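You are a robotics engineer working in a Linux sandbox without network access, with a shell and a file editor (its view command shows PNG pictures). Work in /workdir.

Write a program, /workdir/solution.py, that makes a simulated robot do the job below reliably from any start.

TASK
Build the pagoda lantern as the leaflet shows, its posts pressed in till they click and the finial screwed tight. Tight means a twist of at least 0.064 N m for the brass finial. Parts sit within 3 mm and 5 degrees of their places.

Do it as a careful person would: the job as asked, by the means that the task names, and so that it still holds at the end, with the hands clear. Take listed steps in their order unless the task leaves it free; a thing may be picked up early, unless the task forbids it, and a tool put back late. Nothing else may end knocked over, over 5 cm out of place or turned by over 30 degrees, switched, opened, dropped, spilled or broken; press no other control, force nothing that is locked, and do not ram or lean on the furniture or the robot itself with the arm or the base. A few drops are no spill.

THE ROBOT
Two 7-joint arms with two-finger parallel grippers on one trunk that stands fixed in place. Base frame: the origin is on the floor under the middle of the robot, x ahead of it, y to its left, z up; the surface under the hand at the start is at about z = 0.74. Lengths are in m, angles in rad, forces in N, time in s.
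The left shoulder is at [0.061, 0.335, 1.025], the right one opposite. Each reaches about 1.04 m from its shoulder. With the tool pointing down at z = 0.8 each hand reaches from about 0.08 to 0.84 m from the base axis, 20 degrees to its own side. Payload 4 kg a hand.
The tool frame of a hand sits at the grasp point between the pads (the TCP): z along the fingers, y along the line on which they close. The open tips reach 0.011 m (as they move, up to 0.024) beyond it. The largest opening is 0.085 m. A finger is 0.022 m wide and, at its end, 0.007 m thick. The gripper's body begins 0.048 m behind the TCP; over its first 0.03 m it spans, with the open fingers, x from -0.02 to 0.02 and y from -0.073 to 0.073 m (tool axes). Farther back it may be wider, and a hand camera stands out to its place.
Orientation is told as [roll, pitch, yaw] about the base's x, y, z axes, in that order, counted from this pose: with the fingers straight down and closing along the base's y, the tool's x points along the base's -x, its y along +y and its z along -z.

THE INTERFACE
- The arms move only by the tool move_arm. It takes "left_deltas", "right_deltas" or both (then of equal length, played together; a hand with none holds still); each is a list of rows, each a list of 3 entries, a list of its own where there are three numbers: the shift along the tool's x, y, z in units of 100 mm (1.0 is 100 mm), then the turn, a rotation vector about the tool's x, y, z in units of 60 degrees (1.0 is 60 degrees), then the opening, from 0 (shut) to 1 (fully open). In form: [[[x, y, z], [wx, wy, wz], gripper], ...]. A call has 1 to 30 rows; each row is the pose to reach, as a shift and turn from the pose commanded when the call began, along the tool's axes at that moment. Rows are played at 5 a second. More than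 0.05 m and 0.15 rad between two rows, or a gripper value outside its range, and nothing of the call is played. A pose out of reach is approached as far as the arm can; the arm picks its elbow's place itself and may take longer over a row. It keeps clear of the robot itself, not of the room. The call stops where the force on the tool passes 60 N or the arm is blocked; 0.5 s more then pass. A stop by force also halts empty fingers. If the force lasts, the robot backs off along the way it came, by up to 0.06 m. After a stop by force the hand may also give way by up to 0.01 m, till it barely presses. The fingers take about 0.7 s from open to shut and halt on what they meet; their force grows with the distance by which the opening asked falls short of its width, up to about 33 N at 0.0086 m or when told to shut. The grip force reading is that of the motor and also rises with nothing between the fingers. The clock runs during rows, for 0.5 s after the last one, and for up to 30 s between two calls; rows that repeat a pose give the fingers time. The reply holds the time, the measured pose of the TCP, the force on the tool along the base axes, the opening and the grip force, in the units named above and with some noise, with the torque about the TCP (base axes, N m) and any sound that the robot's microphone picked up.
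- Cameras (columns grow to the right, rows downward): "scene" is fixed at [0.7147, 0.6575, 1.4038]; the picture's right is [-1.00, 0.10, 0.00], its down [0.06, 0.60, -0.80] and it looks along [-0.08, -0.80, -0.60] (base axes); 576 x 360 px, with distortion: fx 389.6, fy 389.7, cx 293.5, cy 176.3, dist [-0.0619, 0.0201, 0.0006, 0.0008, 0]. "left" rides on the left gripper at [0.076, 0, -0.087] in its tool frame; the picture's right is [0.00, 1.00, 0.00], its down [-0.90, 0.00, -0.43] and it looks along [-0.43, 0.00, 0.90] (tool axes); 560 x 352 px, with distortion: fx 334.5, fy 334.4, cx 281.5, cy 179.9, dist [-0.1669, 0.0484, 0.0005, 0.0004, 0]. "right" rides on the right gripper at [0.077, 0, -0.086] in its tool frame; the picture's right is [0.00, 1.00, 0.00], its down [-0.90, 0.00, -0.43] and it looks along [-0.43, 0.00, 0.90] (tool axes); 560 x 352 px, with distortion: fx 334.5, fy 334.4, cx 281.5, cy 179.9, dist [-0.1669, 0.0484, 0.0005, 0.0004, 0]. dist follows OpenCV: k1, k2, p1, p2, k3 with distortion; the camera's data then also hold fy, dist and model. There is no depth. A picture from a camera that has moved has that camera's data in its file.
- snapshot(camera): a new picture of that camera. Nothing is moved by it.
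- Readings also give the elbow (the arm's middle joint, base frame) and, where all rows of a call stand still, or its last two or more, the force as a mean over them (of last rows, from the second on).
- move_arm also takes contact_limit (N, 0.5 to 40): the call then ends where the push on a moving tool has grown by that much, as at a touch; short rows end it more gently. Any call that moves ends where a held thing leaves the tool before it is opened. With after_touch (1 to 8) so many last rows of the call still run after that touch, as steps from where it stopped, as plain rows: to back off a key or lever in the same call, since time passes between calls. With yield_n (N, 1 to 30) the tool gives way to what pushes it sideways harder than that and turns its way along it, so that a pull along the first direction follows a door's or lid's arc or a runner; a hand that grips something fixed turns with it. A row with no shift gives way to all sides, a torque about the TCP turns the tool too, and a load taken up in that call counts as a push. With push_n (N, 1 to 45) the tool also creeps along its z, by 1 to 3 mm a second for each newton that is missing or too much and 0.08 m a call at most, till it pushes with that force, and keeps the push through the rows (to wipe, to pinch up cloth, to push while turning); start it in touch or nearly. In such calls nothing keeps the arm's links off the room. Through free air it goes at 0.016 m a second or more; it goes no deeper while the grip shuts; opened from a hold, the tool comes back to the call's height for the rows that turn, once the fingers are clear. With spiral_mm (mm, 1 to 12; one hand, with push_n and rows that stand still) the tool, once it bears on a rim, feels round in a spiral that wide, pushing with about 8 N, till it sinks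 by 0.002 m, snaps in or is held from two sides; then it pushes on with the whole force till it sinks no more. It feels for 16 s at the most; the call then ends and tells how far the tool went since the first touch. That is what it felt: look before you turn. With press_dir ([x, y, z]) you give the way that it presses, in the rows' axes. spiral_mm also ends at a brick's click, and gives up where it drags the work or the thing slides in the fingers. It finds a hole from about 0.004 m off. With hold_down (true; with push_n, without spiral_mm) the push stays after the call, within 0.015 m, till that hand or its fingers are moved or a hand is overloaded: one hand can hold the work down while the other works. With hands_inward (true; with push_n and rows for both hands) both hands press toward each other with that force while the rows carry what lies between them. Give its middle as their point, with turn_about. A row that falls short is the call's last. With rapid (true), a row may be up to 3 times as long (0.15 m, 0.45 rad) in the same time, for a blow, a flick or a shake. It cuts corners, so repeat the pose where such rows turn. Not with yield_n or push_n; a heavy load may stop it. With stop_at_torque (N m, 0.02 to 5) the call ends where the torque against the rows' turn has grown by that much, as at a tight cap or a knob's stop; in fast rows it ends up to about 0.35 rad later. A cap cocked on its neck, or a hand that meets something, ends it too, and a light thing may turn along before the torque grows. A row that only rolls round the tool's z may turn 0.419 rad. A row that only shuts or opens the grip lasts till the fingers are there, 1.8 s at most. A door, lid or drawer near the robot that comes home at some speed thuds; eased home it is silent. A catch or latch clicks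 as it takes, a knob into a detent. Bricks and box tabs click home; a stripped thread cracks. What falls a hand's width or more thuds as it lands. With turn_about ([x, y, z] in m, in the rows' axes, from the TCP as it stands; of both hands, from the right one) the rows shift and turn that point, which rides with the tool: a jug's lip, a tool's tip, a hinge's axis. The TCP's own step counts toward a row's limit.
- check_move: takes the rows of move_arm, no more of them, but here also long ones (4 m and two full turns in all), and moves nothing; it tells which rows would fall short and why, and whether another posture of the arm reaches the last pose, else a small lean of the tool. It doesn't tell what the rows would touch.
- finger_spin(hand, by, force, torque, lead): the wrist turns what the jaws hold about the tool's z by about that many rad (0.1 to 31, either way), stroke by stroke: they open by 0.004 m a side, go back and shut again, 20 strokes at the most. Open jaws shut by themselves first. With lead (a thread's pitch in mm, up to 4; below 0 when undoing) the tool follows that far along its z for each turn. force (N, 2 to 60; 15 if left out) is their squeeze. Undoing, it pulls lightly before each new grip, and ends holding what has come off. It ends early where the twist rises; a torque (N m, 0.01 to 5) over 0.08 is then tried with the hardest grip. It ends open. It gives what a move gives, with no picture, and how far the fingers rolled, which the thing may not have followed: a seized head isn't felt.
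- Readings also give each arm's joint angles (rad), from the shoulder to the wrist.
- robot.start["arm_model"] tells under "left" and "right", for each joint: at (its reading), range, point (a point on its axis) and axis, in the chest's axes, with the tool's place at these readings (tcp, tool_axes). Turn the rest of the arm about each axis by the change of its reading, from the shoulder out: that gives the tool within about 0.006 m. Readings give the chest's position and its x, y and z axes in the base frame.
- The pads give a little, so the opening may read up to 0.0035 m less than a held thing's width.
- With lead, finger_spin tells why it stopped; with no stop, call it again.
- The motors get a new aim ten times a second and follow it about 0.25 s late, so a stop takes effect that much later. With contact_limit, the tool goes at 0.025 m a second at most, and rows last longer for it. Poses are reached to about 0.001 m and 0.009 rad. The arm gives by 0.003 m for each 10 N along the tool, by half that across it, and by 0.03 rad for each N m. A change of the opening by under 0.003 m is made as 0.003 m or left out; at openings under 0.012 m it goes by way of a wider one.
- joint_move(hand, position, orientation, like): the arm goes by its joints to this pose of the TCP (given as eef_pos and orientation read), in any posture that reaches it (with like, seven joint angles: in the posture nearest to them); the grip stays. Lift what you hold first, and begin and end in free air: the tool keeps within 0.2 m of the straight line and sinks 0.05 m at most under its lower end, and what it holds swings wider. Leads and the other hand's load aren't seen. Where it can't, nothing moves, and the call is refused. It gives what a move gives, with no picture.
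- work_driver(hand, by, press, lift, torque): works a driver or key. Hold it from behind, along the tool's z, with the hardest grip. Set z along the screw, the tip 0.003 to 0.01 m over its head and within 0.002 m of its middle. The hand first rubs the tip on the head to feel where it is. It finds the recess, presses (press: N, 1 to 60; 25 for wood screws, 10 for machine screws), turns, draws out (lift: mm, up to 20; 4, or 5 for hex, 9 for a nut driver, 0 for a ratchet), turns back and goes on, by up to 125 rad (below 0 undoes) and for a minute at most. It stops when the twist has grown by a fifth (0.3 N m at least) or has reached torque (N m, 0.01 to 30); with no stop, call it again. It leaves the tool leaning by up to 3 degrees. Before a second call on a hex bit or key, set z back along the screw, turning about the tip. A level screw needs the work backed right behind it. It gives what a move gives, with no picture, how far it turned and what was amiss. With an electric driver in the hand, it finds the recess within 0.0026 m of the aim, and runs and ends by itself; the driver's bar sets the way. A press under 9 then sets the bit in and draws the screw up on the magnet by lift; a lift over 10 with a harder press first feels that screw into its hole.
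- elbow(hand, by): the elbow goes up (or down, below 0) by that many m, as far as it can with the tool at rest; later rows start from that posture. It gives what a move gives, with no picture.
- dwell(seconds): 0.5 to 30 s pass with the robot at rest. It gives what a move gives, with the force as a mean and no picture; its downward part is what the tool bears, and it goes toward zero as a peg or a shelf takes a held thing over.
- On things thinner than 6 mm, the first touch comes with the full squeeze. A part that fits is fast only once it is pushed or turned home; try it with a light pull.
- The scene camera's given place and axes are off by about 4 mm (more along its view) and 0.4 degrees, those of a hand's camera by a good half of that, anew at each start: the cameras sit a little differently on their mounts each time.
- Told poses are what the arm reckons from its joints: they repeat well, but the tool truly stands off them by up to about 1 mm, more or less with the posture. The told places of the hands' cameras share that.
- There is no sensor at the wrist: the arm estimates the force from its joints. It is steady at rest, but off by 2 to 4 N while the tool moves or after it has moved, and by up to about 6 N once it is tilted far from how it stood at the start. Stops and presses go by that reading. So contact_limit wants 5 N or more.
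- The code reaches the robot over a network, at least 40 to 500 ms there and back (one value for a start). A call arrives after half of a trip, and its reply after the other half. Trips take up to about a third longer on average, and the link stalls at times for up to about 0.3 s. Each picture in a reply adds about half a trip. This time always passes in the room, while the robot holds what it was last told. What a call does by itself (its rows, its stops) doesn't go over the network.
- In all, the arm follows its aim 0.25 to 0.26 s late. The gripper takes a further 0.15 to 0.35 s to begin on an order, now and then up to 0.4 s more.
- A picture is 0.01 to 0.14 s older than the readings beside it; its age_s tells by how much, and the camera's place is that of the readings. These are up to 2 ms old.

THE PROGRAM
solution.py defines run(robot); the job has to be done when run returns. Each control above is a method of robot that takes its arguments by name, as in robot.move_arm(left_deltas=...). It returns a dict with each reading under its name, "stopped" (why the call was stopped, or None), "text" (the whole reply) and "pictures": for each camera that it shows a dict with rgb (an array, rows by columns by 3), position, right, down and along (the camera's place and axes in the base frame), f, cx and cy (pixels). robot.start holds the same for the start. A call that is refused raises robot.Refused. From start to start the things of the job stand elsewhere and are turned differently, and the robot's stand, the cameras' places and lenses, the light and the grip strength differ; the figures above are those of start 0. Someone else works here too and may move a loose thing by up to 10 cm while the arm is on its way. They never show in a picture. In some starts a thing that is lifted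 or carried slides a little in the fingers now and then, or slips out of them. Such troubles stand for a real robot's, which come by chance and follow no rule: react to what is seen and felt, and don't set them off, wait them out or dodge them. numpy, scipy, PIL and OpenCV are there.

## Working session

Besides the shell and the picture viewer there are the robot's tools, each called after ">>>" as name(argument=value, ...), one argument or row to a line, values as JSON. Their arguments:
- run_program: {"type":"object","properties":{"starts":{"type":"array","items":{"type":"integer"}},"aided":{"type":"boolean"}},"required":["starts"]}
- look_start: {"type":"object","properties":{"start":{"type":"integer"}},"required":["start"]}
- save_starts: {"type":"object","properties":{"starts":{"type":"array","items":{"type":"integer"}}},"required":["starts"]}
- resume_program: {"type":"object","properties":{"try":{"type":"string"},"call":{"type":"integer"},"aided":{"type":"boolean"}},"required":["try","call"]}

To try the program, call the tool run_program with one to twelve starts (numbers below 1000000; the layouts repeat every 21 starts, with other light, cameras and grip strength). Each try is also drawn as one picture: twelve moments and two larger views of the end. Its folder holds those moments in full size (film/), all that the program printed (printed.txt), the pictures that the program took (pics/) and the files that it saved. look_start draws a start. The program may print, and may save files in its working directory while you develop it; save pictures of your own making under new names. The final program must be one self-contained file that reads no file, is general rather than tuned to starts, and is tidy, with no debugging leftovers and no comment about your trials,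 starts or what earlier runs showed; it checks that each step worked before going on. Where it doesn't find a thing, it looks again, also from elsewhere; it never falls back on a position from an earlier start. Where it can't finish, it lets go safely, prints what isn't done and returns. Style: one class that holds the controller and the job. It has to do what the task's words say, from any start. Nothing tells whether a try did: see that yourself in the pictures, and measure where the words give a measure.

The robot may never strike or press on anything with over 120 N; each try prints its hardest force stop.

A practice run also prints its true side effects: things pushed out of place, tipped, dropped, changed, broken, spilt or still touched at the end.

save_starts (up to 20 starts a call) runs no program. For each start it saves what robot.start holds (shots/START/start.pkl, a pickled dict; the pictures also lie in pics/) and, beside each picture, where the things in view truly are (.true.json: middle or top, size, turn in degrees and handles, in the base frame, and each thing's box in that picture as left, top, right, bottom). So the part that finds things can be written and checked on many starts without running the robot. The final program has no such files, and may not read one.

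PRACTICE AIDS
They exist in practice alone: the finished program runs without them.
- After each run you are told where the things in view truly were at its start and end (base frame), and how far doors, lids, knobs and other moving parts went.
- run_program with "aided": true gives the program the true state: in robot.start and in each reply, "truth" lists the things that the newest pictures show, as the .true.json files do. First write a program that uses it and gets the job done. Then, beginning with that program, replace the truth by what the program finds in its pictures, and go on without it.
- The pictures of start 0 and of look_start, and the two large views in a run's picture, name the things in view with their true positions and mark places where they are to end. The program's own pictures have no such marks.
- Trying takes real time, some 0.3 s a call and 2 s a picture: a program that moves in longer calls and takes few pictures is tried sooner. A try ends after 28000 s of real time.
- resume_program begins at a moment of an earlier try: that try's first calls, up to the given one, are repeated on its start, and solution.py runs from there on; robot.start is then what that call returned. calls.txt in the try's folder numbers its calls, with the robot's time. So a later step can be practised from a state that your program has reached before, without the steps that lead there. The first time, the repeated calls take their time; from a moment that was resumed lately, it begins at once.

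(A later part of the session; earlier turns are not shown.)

View /workdir/view/f051.png

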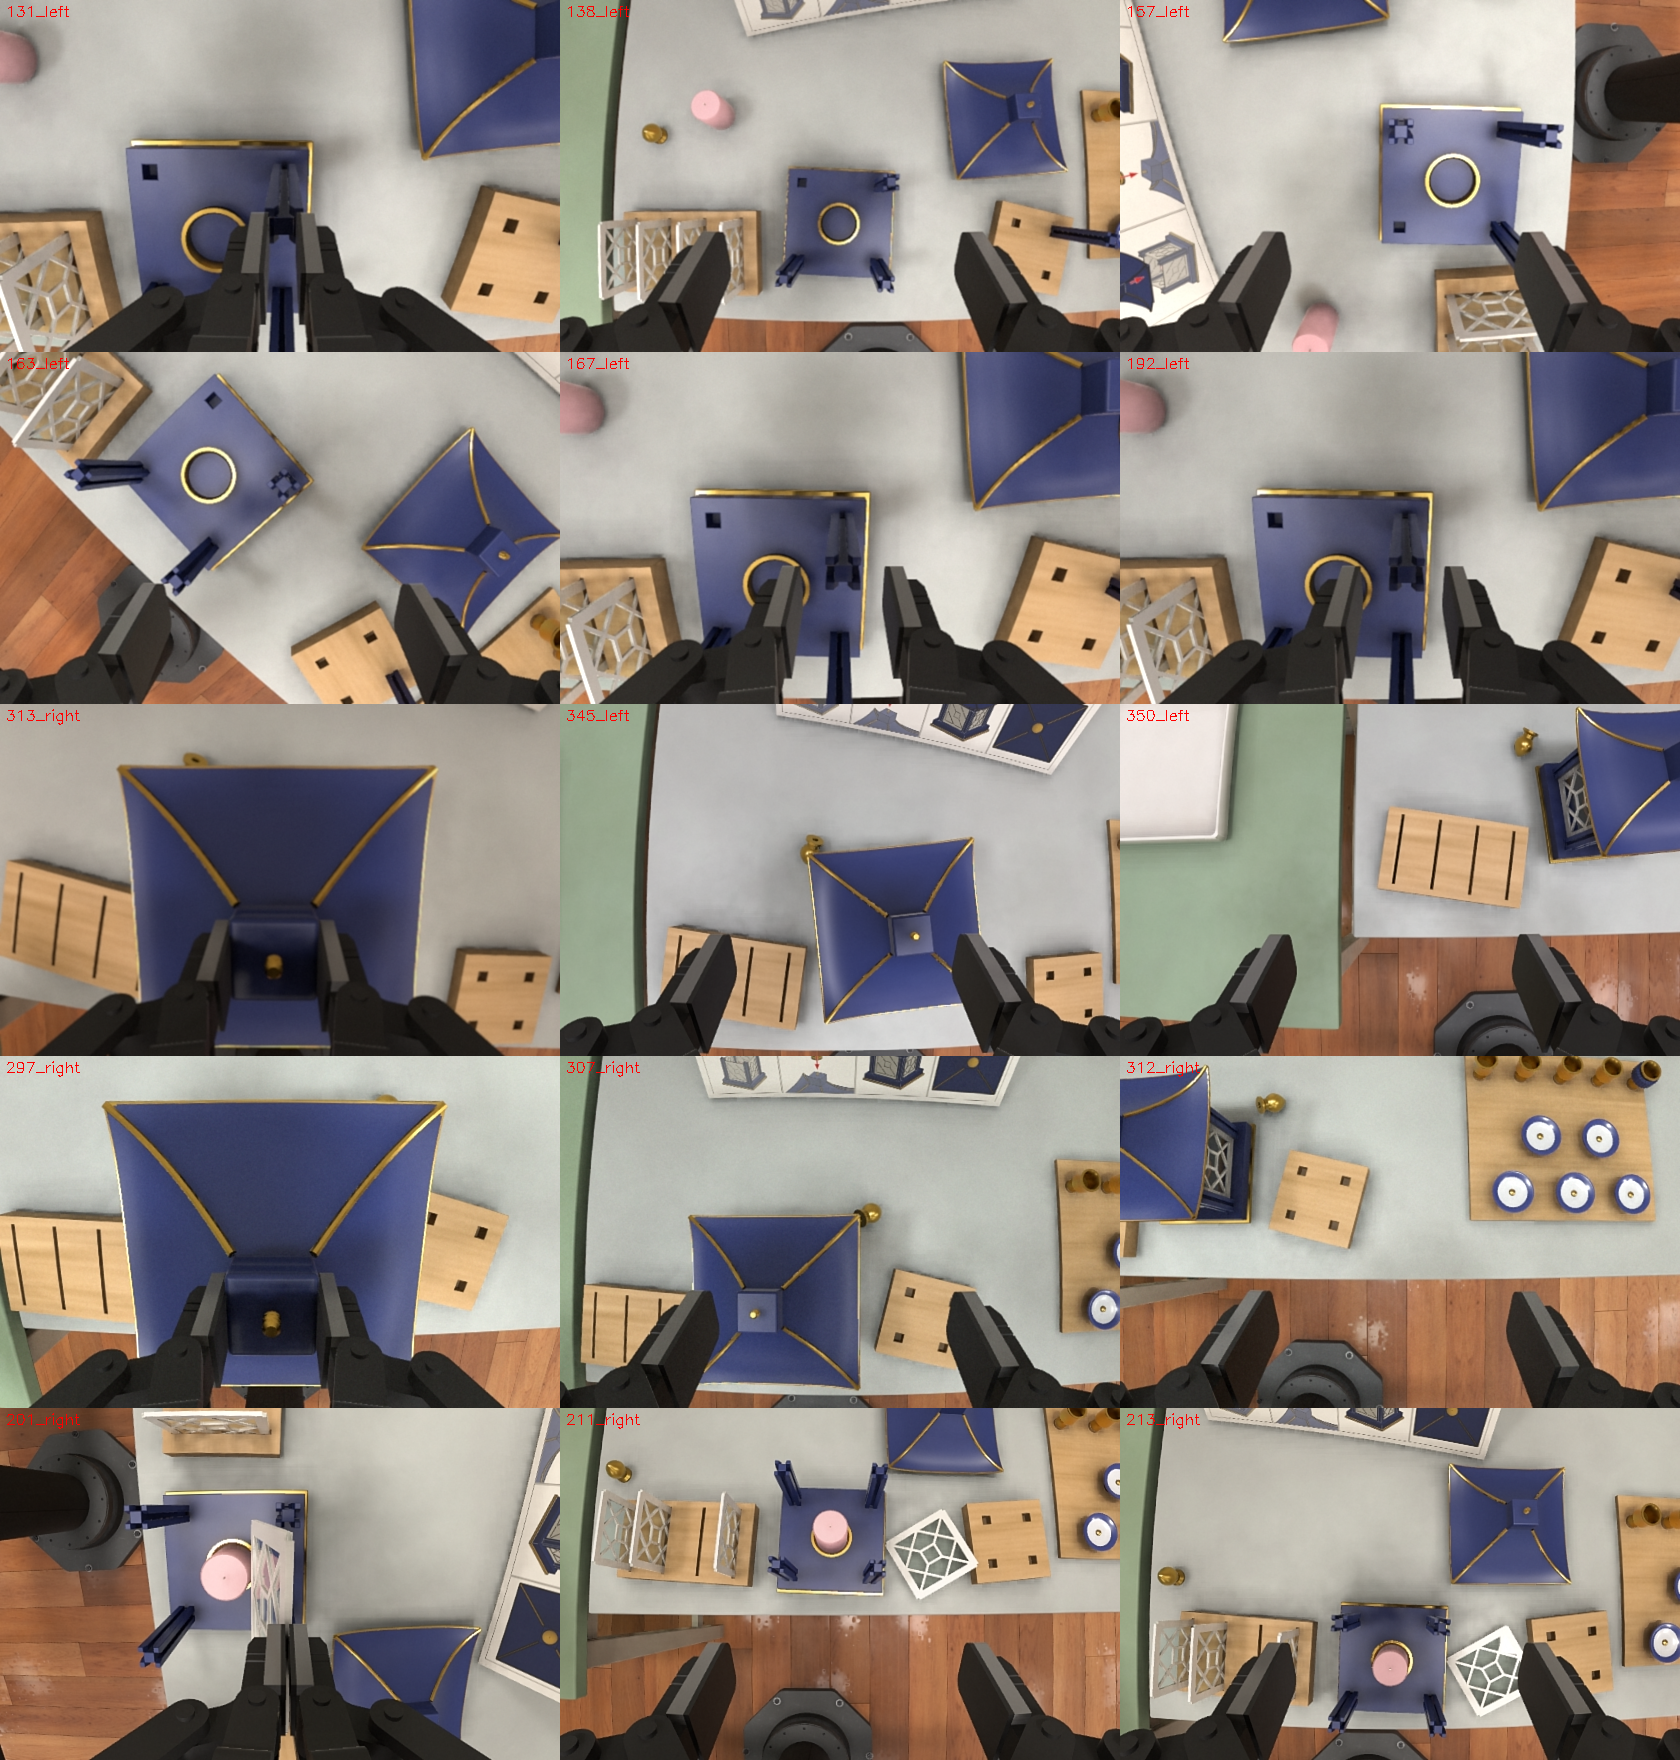

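```bash
cd /workdir; ls; ls dev src; wc -l src/*.py; md5sum solution.py; ls tries 2>/dev/null | tail -30
```

```text
__pycache__
dev
pics
runs
sheet.py
shots
solution.py
src
start0
view
dev:
a2_param.py
base.py
cam.py
col.pkl
collect.py
collect2.py
crop.py
drops.py
e1.py
endm.py
exp_snag.py
exp_wall.py
final.py
final_038.py
fit1.py
geo_finial.json
geo_pane.json
geo_pane_block.json
geo_plinth.json
geo_post.json
geo_post_block.json
geo_roof.json
geo_votive.json
idx.py
lib.py
lib2.py
lint.py
log.py
miss_pane.py
mk.sh
mkresume.py
mont.py
ortho.py
posts.sh
resume_tail.py
slip.py
slip2.py
solution_038.py
solution_044.py
solution_051.py
src_023
src_026
src_027
src_031
src_035
src_037
src_042
src_043
src_050
src_old
t_askew.py
t_askew2.py
t_askew3.py
t_cal.py
t_col.py
t_col2.py
t_dbg.py
t_find.py
t_find2.py
t_gauge.py
t_geo.py
t_hang.py
t_inhand.py
t_job.py
t_loc.py
t_loc2.py
t_mc.py
t_miss.py
t_ov.py
t_paneaim.py
t_plan.py
t_reach.py
t_reach2.py
t_regrip.py
t_same.py
t_search.py
t_show.py
t_slides.py
t_swing.py
t_vot.py
t_votive.py
t_wall.py
t_wall2.py
truthworld.py
vmont.py
watch.py

src:
a2_shapes.py
a_head.py
b_arm.py
c_plan.py
d1_fit.py
d2_find.py
d3_fallen.py
e_job.py
  130 src/a2_shapes.py
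  225 src/a_head.py
  138 src/b_arm.py
  261 src/c_plan.py
  127 src/d1_fit.py
  157 src/d2_find.py
   74 src/d3_fallen.py
  377 src/e_job.py
 1489 total
695ec707959b8c32fefef00e6e7b1c2d  solution.py
```

View /workdir/view/f051.png

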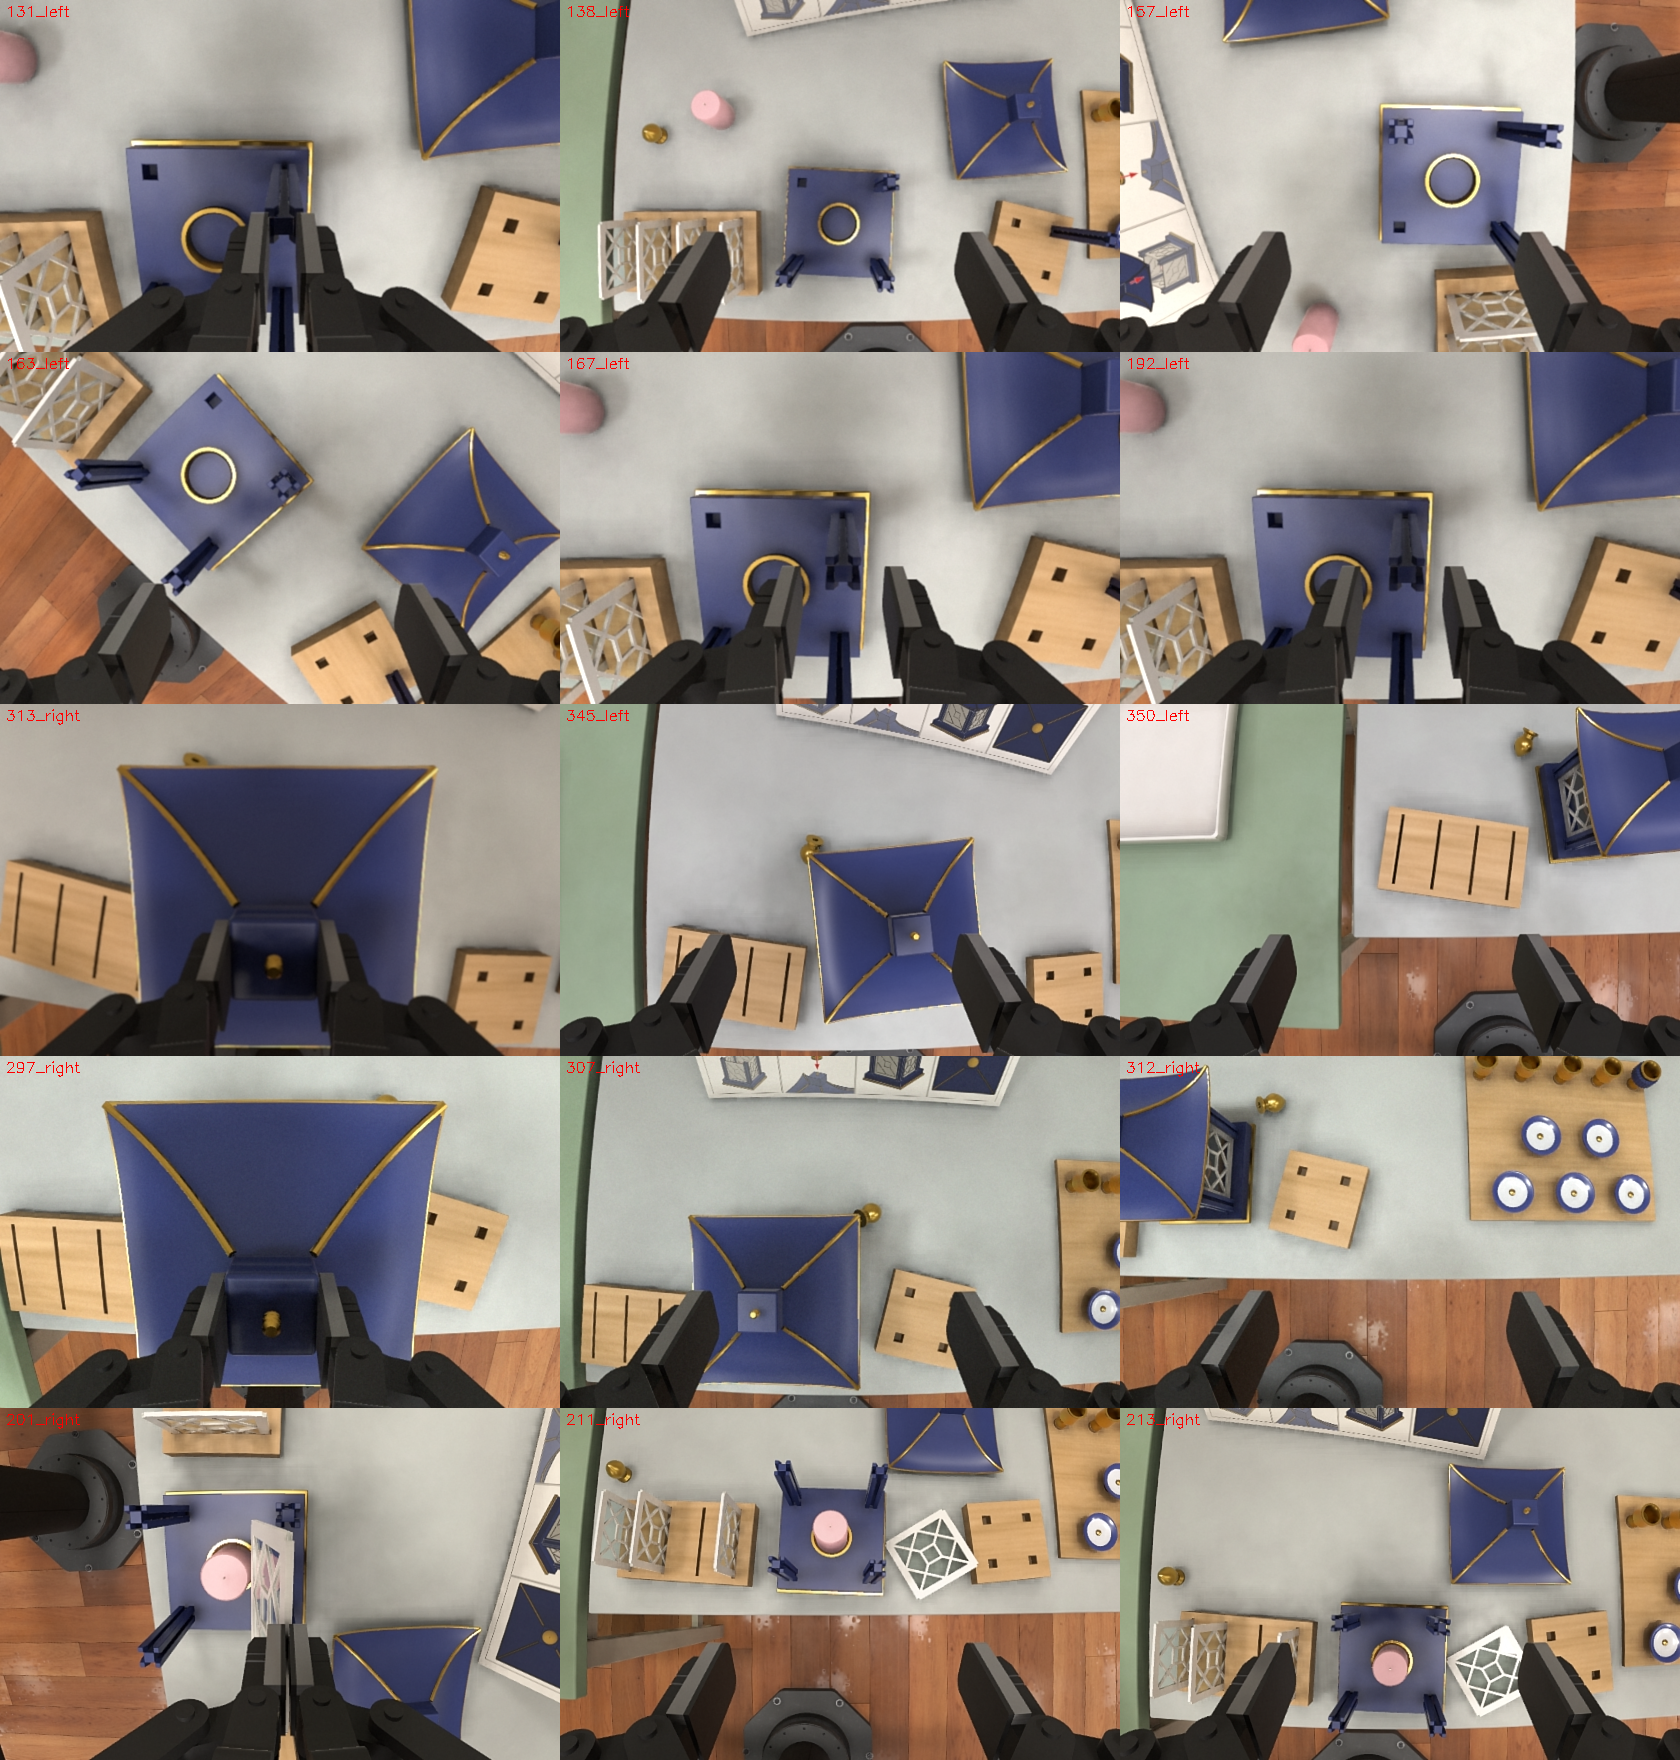

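```bash
cd /workdir; cat src/a_head.py src/a2_shapes.py
```

```text
"""Builds the pagoda lantern: four posts, the votive, four panes, the roof and the finial.

Poses are 4 x 4 matrices in the base frame. A thing's own frame lies in the middle of its
foot, with z up its axis. Lengths are in m, angles in rad, forces in N.
"""
import re
from copy import copy, deepcopy
from functools import partial
from types import SimpleNamespace as Record

import cv2
import numpy as np
from scipy.ndimage import (binary_dilation, binary_opening, distance_transform_edt, gaussian_filter1d, label,
                           maximum_filter)
from scipy.spatial import ConvexHull
from scipy.spatial.transform import Rotation

HANDS = ("left", "right")
UP = np.array([0.0, 0.0, 1.0])
TABLE = 0.74

# The arm and the gripper.
UPPER_ARM, FOREARM, WRIST, REACH = 0.4208, 0.3143, 0.3095, 0.731
FULL_OPENING, PAD = 0.085, 0.011
GIVE = 0.0008  # how far the arm's aim lies beyond the tool for each N of a push
FLIP = np.diag([1.0, -1.0, -1.0, 1.0])

# The map of the table: its corner, the size of a cell, the number of cells, and every other cell's place.
MAP_CORNER, CELL, MAP_SIZE = np.array([0.3, -0.7]), 0.002, (400, 700)
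MAP_POINTS = np.dstack([MAP_CORNER + CELL * np.dstack(np.indices(MAP_SIZE)), np.zeros(MAP_SIZE)])[::2, ::2]

# The room that each thing takes, as boxes (half length, half width, bottom, top).
BOXES = {
    "plinth": [(0.072, 0.072, 0.0, 0.024), (0.026, 0.026, 0.024, 0.033)],
    "post": [(0.008, 0.008, 0.0, 0.117)],
    "votive": [(0.02, 0.02, 0.0, 0.06)],
    "pane": [(0.0455, 0.0015, 0.0, 0.094)],
    "roof": [(0.081, 0.081, 0.0, 0.03), (0.048, 0.048, 0.03, 0.046), (0.028, 0.028, 0.046, 0.06),
             (0.016, 0.016, 0.06, 0.08), (0.003, 0.003, 0.08, 0.089)],
    "finial": [(0.0135, 0.0135, 0.0, 0.04)],
    "post block": [(0.055, 0.055, 0.0, 0.022)],
    "pane block": [(0.055, 0.095, 0.0, 0.026)],
}

# How each part is held: its width and the jaws' gap around it, the height of the grip on it, the fingertips'
# least height over its foot, the number of ways round, how far the fingertips reach past the grip, the greatest
# lean, the lift that frees it, the room for it to slide down in the fingers, and the price of holding it so.
hold = partial(Record, depth=PAD, lean=1.05, lift=0.06, slide=0.01, price=0.0, by_ends=False)
GRIPS = {
    "plinth": hold(width=0.05, gap=0.07, height=0.03, floor=0.0255, ways=12, lean=0.31),
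    "post": hold(width=0.016, gap=0.032, height=0.099, floor=0.004, ways=4),
    "votive": hold(width=0.04, gap=0.054, height=0.05, floor=0.003, ways=24),
    "pane": hold(width=0.003, gap=0.018, height=0.077, floor=0.003, ways=2, lean=0.85, lift=0.132),
    "roof": hold(width=0.032, gap=0.052, height=0.07, floor=0.0605, ways=4, lean=0.75),
    "finial": hold(width=0.027, gap=0.044, height=0.022, floor=0.0025, ways=36, depth=0.016),
}

# A pane is held deeper, and so more safely, where there is room. A lying part whose sides leave no room is held
# by its ends, with the jaws turned off its axis by one of the skews.
OTHER_GRIPS = {
    "pane": hold(width=0.003, gap=0.018, height=0.06, floor=0.003, ways=2, lean=0.85, lift=0.149, slide=0.027,
                 price=-3.0),
    "votive": hold(width=0.06, gap=0.074, height=0.03, floor=0.003, ways=60, price=100.0, by_ends=True, skews=[0.0]),
    "finial": hold(width=0.04, gap=0.054, height=0.02, floor=0.0025, ways=60, price=100.0, by_ends=True,
                   skews=[-0.3, 0.0, 0.3]),
}

# The parts in the leaflet's order: how far above its seat each enters, from what height up it counts as snagged,
# the push with which it then feels for the way in, and how far short of its seat it may be let go.
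PARTS = {
    "post": Record(entry=0.011, snag=0.004, push=12, short=0.004),
    "votive": Record(entry=0.009, snag=0.004, push=8, short=0.004),
    "pane": Record(entry=0.105, snag=0.09, push=6, short=0.05),
    "roof": Record(entry=0.01, snag=0.007, push=8, short=0.007),
    "finial": Record(entry=0.003, snag=0.002, push=8, short=0.006),
}
STUD_HEIGHT, THREAD_LENGTH, THREAD_PITCH = 0.086, 0.006, 0.001
TIGHT = 0.13  # N m: twice the twist that is asked for
SPARE_REACH = 0.007  # reach that a rehearsal leaves unused
SCATTER = 0.17  # how far from the hand a part that slips out may come to rest
STOPOVER = 3.0  # the cost of putting a part down on its way
PATIENCE = 7  # the number of setbacks over one part after which the job is given up

# How freely a fit may shift and turn a thing on the table, in a holder, in the hand or fallen, and a camera.
ON_TABLE = np.array([0.003, 0.003, 0.0, 0.0, 0.0, 0.1])
IN_PLACE = np.array([0.001, 0.001, 0.0, 0.0, 0.0, 0.02])
FLAT_ON_PADS = np.array([0.001, 0.001, 0.0, 0.0, 0.0, 0.0])
SLIDING = np.array([0.001, 0.001, 0.005, 0.0, 0.0, 0.02])
ANYHOW = np.array([0.005, 0.005, 0.005, 0.05, 0.05, 0.05])
ON_MOUNT = np.array([0.002, 0.002, 0.003, 0.004, 0.004, 0.004])


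class Setback(Exception):
    """Something went otherwise than planned, so the table has to be looked over anew."""


def pose(x=0.0, y=0.0, z=0.0, yaw=0.0, lean=0.0, side=0.0):
    """The pose, or an array of poses, at a point and turned by yaw, then lean, then side."""
    x, y, z, yaw, lean, side = np.broadcast_arrays(x, y, z, yaw, lean, side)
    turns = Rotation.from_euler("ZYX", np.stack([yaw, -lean, side], -1).reshape(-1, 3))
    result = np.tile(np.eye(4), x.shape + (1, 1))
    result[..., :3, :3] = turns.as_matrix().reshape(x.shape + (3, 3))
    result[..., :3, 3] = np.stack([x, y, z], -1)
    return result


def tool(*numbers, **named):
    """A pose of the tool: fingers down, the camera on the side of yaw, the fingers leaning there."""
    return pose(*numbers, **named) @ FLIP


def tool_numbers(tools, near=0.0):
    """The inverse of tool(), with the yaw that lies nearest to the given one."""
    yaw = near + wrap(np.arctan2(tools[..., 1, 0], tools[..., 0, 0]) - near)
    lean = np.arcsin(np.clip(tools[..., 2, 0], -1, 1))
    side = np.arctan2(-tools[..., 2, 1], -tools[..., 2, 2])
    return np.concatenate([tools[..., :3, 3], np.stack([yaw, lean, side], -1)], -1)


def wrap(angle):
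    return (angle + np.pi) % (2 * np.pi) - np.pi


def unit(vectors):
    return vectors / (np.linalg.norm(vectors, axis=-1, keepdims=True) + 1e-12)


def raised(poses, by):
    return pose(z=by) @ poses


def placed(poses, points):
    """Points given in the frame of a pose, or of each pose, in the base frame."""
    return points @ np.swapaxes(poses[..., :3, :3], -1, -2) + poses[..., None, :3, 3]


def distance(first, second):
    return np.linalg.norm(first[..., :3, 3] - second[..., :3, 3], axis=-1)


def yaw_of(frame):
    return np.arctan2(frame[1, 0], frame[0, 0])


def upright(frame):
    return frame[2, 2] > 0.9


def look_up(table_map, points):
    """The values of a map of the table under points."""
    cells = np.clip(np.round((points[..., :2] - MAP_CORNER) / CELL).astype(int), 0, np.array(MAP_SIZE) - 1)
    return table_map[cells[..., 0], cells[..., 1]]


def box_points(box, count=2):
    """A grid of points that fills a box, with so many along each edge."""
    length, width, bottom, top = box
    steps = np.linspace(-1, 1, count)
    return np.array([(length * a, width * b, (bottom + top + (top - bottom) * c) / 2)
                     for a in steps for b in steps for c in steps])


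def middle(thing):
    return placed(thing.pose, box_points(BOXES[thing.kind][0])).mean(0)


def fingertip(opening):
    """How far the fingertips reach beyond the TCP."""
    return np.sqrt(0.0575 ** 2 - (opening / 2 - 0.0057) ** 2) - 0.033


def hand_points(opening):
    """Points on the fingers, and on the rest of the hand, in the tool frame."""
    half, tip = opening / 2, fingertip(opening)
    outline = [(0, 0, 11), (7, 0, 11), (0, 8, 11), (8, 8, 11), (0, 16, 11), (10, 16, 11),
               (0, 26, 11), (12, 26, 11), (0, 37, 11), (8, 40, 19), (15, 42, 19), (24, 44, 13),
               (32, 51, 13), (36, 60, 10), (6, 52, 19), (18, 54, 19)]
    fingers = [(a * width / 1e3, b * (half + out / 1e3), tip - back / 1e3)
               for out, back, width in outline for a in (-1, 0, 1) for b in (-1, 1)]
    body = [(x, y, -0.048) for x in (-0.02, 0, 0.02) for y in np.linspace(-1, 1, 9) * (half + 0.04)]
    body += [(x, y, z) for x in (-0.02, 0.02) for y in np.linspace(-0.066, 0.066, 9) for z in (-0.062, -0.08)]
    body += [(x, y, -0.087 + 0.47 * (x - 0.076)) for x in np.linspace(0.04, 0.1, 5) for y in (-0.021, 0, 0.021)]
    body += [(x, y, z) for x, z in ((0.108, -0.1), (-0.045, -0.1), (-0.068, -0.1), (-0.068, -0.12),
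                                    (-0.068, -0.14)) for y in (-0.024, -0.008, 0.008, 0.024)]
    body += [(0.09, y, z) for y in np.linspace(-0.045, 0.045, 5) for z in (-0.15, -0.19)]
    body += [(0.046 * np.cos(a), 0.046 * np.sin(a), z) for a in np.arange(10) * np.pi / 5
             for z in np.linspace(-0.095, -0.35, 11)]
    return np.array(fingers), np.array(body)


def stances(kind):
    """The ways in which a thing can stand or lie on the table."""
    lying = {"post": (0.0079, np.pi / 2, 0.06), "votive": (0.02, np.pi / 2, 0.03), "finial": (0.0135, 1.47, 0.022)}
    if kind not in lying:
        return [pose(z=TABLE)]
    height, tilt, centre = lying[kind]
    return [pose(z=TABLE), pose(z=TABLE + height, lean=tilt) @ pose(z=-centre)]


def kit():
    """The things of the job, as yet unplaced, with the posts and the panes in their blocks.

    Each has its holder, whether it is home in the lantern, how far short of home it was left, and where
    it was last held.
    """
    def thing(kind, x=0.0, y=0.0, z=0.0, holder=None):
        return Record(kind=kind, pose=pose(x, y, TABLE + z), holder=holder, home=False, short=0.0, last_held=None)

    posts, panes = thing("post block"), thing("pane block")
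    return [thing("plinth"), thing("roof"), posts, panes, thing("votive"), thing("finial"),
            *(thing("post", x, y, 0.01, posts) for x in (-0.03, 0.03) for y in (-0.03, 0.03)),
            *(thing("pane", 0.0, y, 0.006, panes) for y in (-0.075, -0.025, 0.025, 0.075))]


def seats(kind):
    """Where parts of a kind belong, in the plinth's frame: a list of places, each in every way round."""
    quarters = np.arange(4) * np.pi / 2
    if kind == "post":
        return [pose(yaw=turn) @ pose(0.05, 0.05, 0.013, quarters) for turn in quarters]
    if kind == "pane":
        return [pose(yaw=turn) @ pose(0.0, 0.05, 0.024, quarters[::2]) for turn in quarters]
    if kind == "roof":
        return [pose(z=0.119, yaw=quarters)]
    height = 0.024 if kind == "votive" else 0.119 + STUD_HEIGHT
    return [pose(z=height, yaw=np.arange(12) * np.pi / 6)]


def solid(colour, points, sharp=True):
    """A convex piece of a thing; its outline is fitted to pictures if it is sharp."""
    hull = ConvexHull(points)
    return Record(colour=colour, points=np.array(points)[hull.vertices], sharp=sharp,
                  planes=np.unique(hull.equations.round(7), axis=0))


def slab(length, width, bottom, top, x=0.0, y=0.0):
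    """The corners of a box that is given in mm."""
    return (box_points((length, width, bottom, top)) + (x, y, 0)) / 1e3


def lathed(*profile, sides=32):
    """Points on a turned shape whose radii and heights are given in mm."""
    angles = np.arange(sides) * 2 * np.pi / sides
    return np.array([(radius * np.cos(a), radius * np.sin(a), z) for radius, z in profile for a in angles]) / 1e3


def rods(radius, *path):
    """Straight pieces of a round rod along a level or sloping path that is given in mm."""
    pieces = []
    for start, end in zip(np.array(path[:-1]), np.array(path[1:])):
        x, y, z = end - start
        frame = pose(*start / 1e3, np.arctan2(y, x), np.arctan2(z, np.hypot(x, y)) - np.pi / 2)
        pieces.append(placed(frame, lathed((radius, 0), (radius, np.linalg.norm(end - start)), sides=12)))
    return pieces


def fourfold(colour, *pieces):
    """Solids that repeat at every quarter turn."""
    return [solid(colour, placed(pose(yaw=turn * np.pi / 2), points)) for points in pieces for turn in range(4)]


# What each thing looks like.
SHAPES = {
    "plinth": [solid("brass", slab(72, 72, 0, 6)), solid("blue", slab(68, 68, 6, 24)),
               solid("brass", lathed((26, 24), (26, 33))), solid("blue", lathed((21, 32), (21, 33.02)), False),
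               *fourfold("hole", slab(5.9, 5.9, 23, 24.02, 50, 50))],
    "post": [solid("blue", slab(4, 4, 11, 117)), solid("blue", slab(5, 5, 0, 11)),
             *fourfold("blue", np.vstack([slab(2.8, 2.8, 12, 111, 5.05, 5.05), slab(1.8, 1.8, 117, 117, 6.05, 6.05)]))],
    "votive": [solid("pink", lathed((20, 0), (20, 57.8), (18.3, 59.5)))],
    "pane": [solid("white", np.vstack([slab(45.5, 1.6, 3.5, 90.5), slab(42, 1.6, 0, 94)]))],
    "roof": [solid("blue", np.vstack([slab(80, 80, 6, 14), slab(48, 48, 24, 24)]), False),
             solid("blue", np.vstack([slab(48, 48, 24, 24), slab(16, 16, 54, 54)]), False),
             solid("blue", slab(16, 16, 54, 80), False), solid("brass", lathed((2.9, 80), (2.9, 88), sides=12)),
             *fourfold("brass", *rods(1.5, (17, 17, 57.5), (32, 32, 41), (48, 48, 29), (64, 64, 24), (78, 78, 27)))],
    "finial": [solid("brass", lathed((11.9, 0), (11.9, 3), (8, 5.6), sides=20)),
               solid("brass", lathed((8, 3), (8, 14), sides=20)),
               solid("brass", lathed((8.3, 11), (10.5, 14), (12.5, 18), (13.3, 22), (12.7, 26), (10.2, 31), (5.8, 36),
                                     (0.9, 40), sides=24))],
    "post block": [solid("wood", slab(54.9, 54.9, 0, 22)), *fourfold("hole", slab(6, 6, 21, 22.02, 30, 30))],
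    "pane block": [solid("wood", slab(54.9, 94.9, 0, 26)),
                   *[solid("hole", slab(46.5, 1.8, 25, 26.02, 0, y)) for y in (-75, -25, 25, 75)]],
}


def hand_shape(opening):
    """The fingers as the hand's own camera sees them, in the tool frame."""
    half, tip = opening * 500, fingertip(opening) * 1e3
    pieces = ([(-0.5, -0.5, 11.5), (8, -0.5, 11.5), (-0.5, 38, 11.5), (14, 38, 11.5), (13, 22, 11.5)],
              [(5, 36, 20), (5, 58, 20), (20, 58, 20), (20, 36, 20)],
              [(14, 36, 14), (14, 60, 14), (30, 40, 14), (62 - half / 2, 66, 14), (62 - half / 2, 85, 14)])
    return [solid("hand", np.array([(a * width, side * (half + out), tip - back) for out, back, width in piece
                                    for a in (-1, 1)]) / 1e3) for piece in pieces for side in (-1, 1)]


def cast(origin, rays, bodies):
    """What each ray meets first among bodies (pose, solids): the body's number, its colour and the distance."""
    owner, colour = np.full(len(rays), -1), np.full(len(rays), "", "U5")
    depth = np.full(len(rays), np.inf)
    for number, (frame, solids) in enumerate(bodies):
        start, along = (origin - frame[:3, 3]) @ frame[:3, :3], rays @ frame[:3, :3]
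        for piece in solids:
            rate = along @ piece.planes[:, :3].T + 1e-12
            reach = -(start @ piece.planes[:, :3].T + piece.planes[:, 3]) / rate
            enter, leave = np.where(rate < 0, reach, 0).max(1), np.where(rate < 0, np.inf, reach).min(1)
            hit = enter < np.minimum(leave, depth)
            owner[hit], colour[hit], depth[hit] = number, piece.colour, enter[hit]
    return owner, colour, depth


def told_camera(picture):
    """The pose of a picture's camera as the robot tells it."""
    frame, axes = pose(*picture["position"]), [picture[axis] for axis in ("right", "down", "along")]
    frame[:3, :3] = Rotation.from_matrix(np.transpose(axes)).as_matrix()
    return frame


def project(view, camera, points):
    """The pixels at which a camera sees points."""
    local = (points - camera[:3, 3]) @ camera[:3, :3]
    x, y = np.moveaxis(np.clip(local[..., :2] / np.maximum(local[..., 2:], 1e-3), -1.5, 1.5), -1, 0)
    k1, k2, p1, p2, k3 = view.distortion
    r = x * x + y * y
    scale = 1 + r * (k1 + r * (k2 + r * k3))
    bent = x * scale + 2 * p1 * x * y + p2 * (r + 2 * x * x), y * scale + p1 * (r + 2 * y * y) + 2 * p2 * x * y
    return np.stack(bent, -1) * view.lens.diagonal()[:2] + view.lens[:2, 2]


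def rays_through(view, camera, pixels):
    """The directions in which a camera sees pixels."""
    flat = cv2.undistortPointsIter(pixels.reshape(-1, 1, 2).astype(float), view.lens, view.distortion, None, None,
                                   (cv2.TERM_CRITERIA_COUNT, 12, 0)).reshape(-1, 2)
    return unit(np.column_stack([flat, np.ones(len(flat))])) @ camera[:3, :3].T


def nudge(numbers):
    """The pose of a small shift and a small rotation vector."""
    result = pose(*numbers[:3])
    result[:3, :3] = Rotation.from_rotvec(numbers[3:]).as_matrix()
    return result


# For each material, the least and the greatest logarithm of red over green, and of blue over green.
COLOURS = {"blue": (-0.35, 0.17, 0.08, 1.5), "brass": (0.06, 0.5, -2.0, -0.38), "wood": (0.13, 0.3, -0.42, -0.15),
           "pink": (0.09, 0.45, -0.06, 0.15), "table": (-0.06, 0.06, -0.07, 0.07)}


def likeness(colours, name):
    """How far colours are that of a material, from 0 to 1; holes and white count against the rest of their row."""
    if name in ("hole", "white"):
        level = np.log(colours[..., 2 if name == "white" else 1] + 8)
        return np.clip(2 * (level - level.mean(-1, keepdims=True)) * (1 if name == "white" else -1) + 0.5, -1, 2)
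    red, green, blue = np.moveaxis(np.log(colours + 8), -1, 0)
    least_red, most_red, least_blue, most_blue = COLOURS[name]
    inside = np.min([red - green - least_red, most_red - red + green,
                     blue - green - least_blue, most_blue - blue + green], 0)
    return np.clip(0.5 + inside / 0.06, 0, 1)
```

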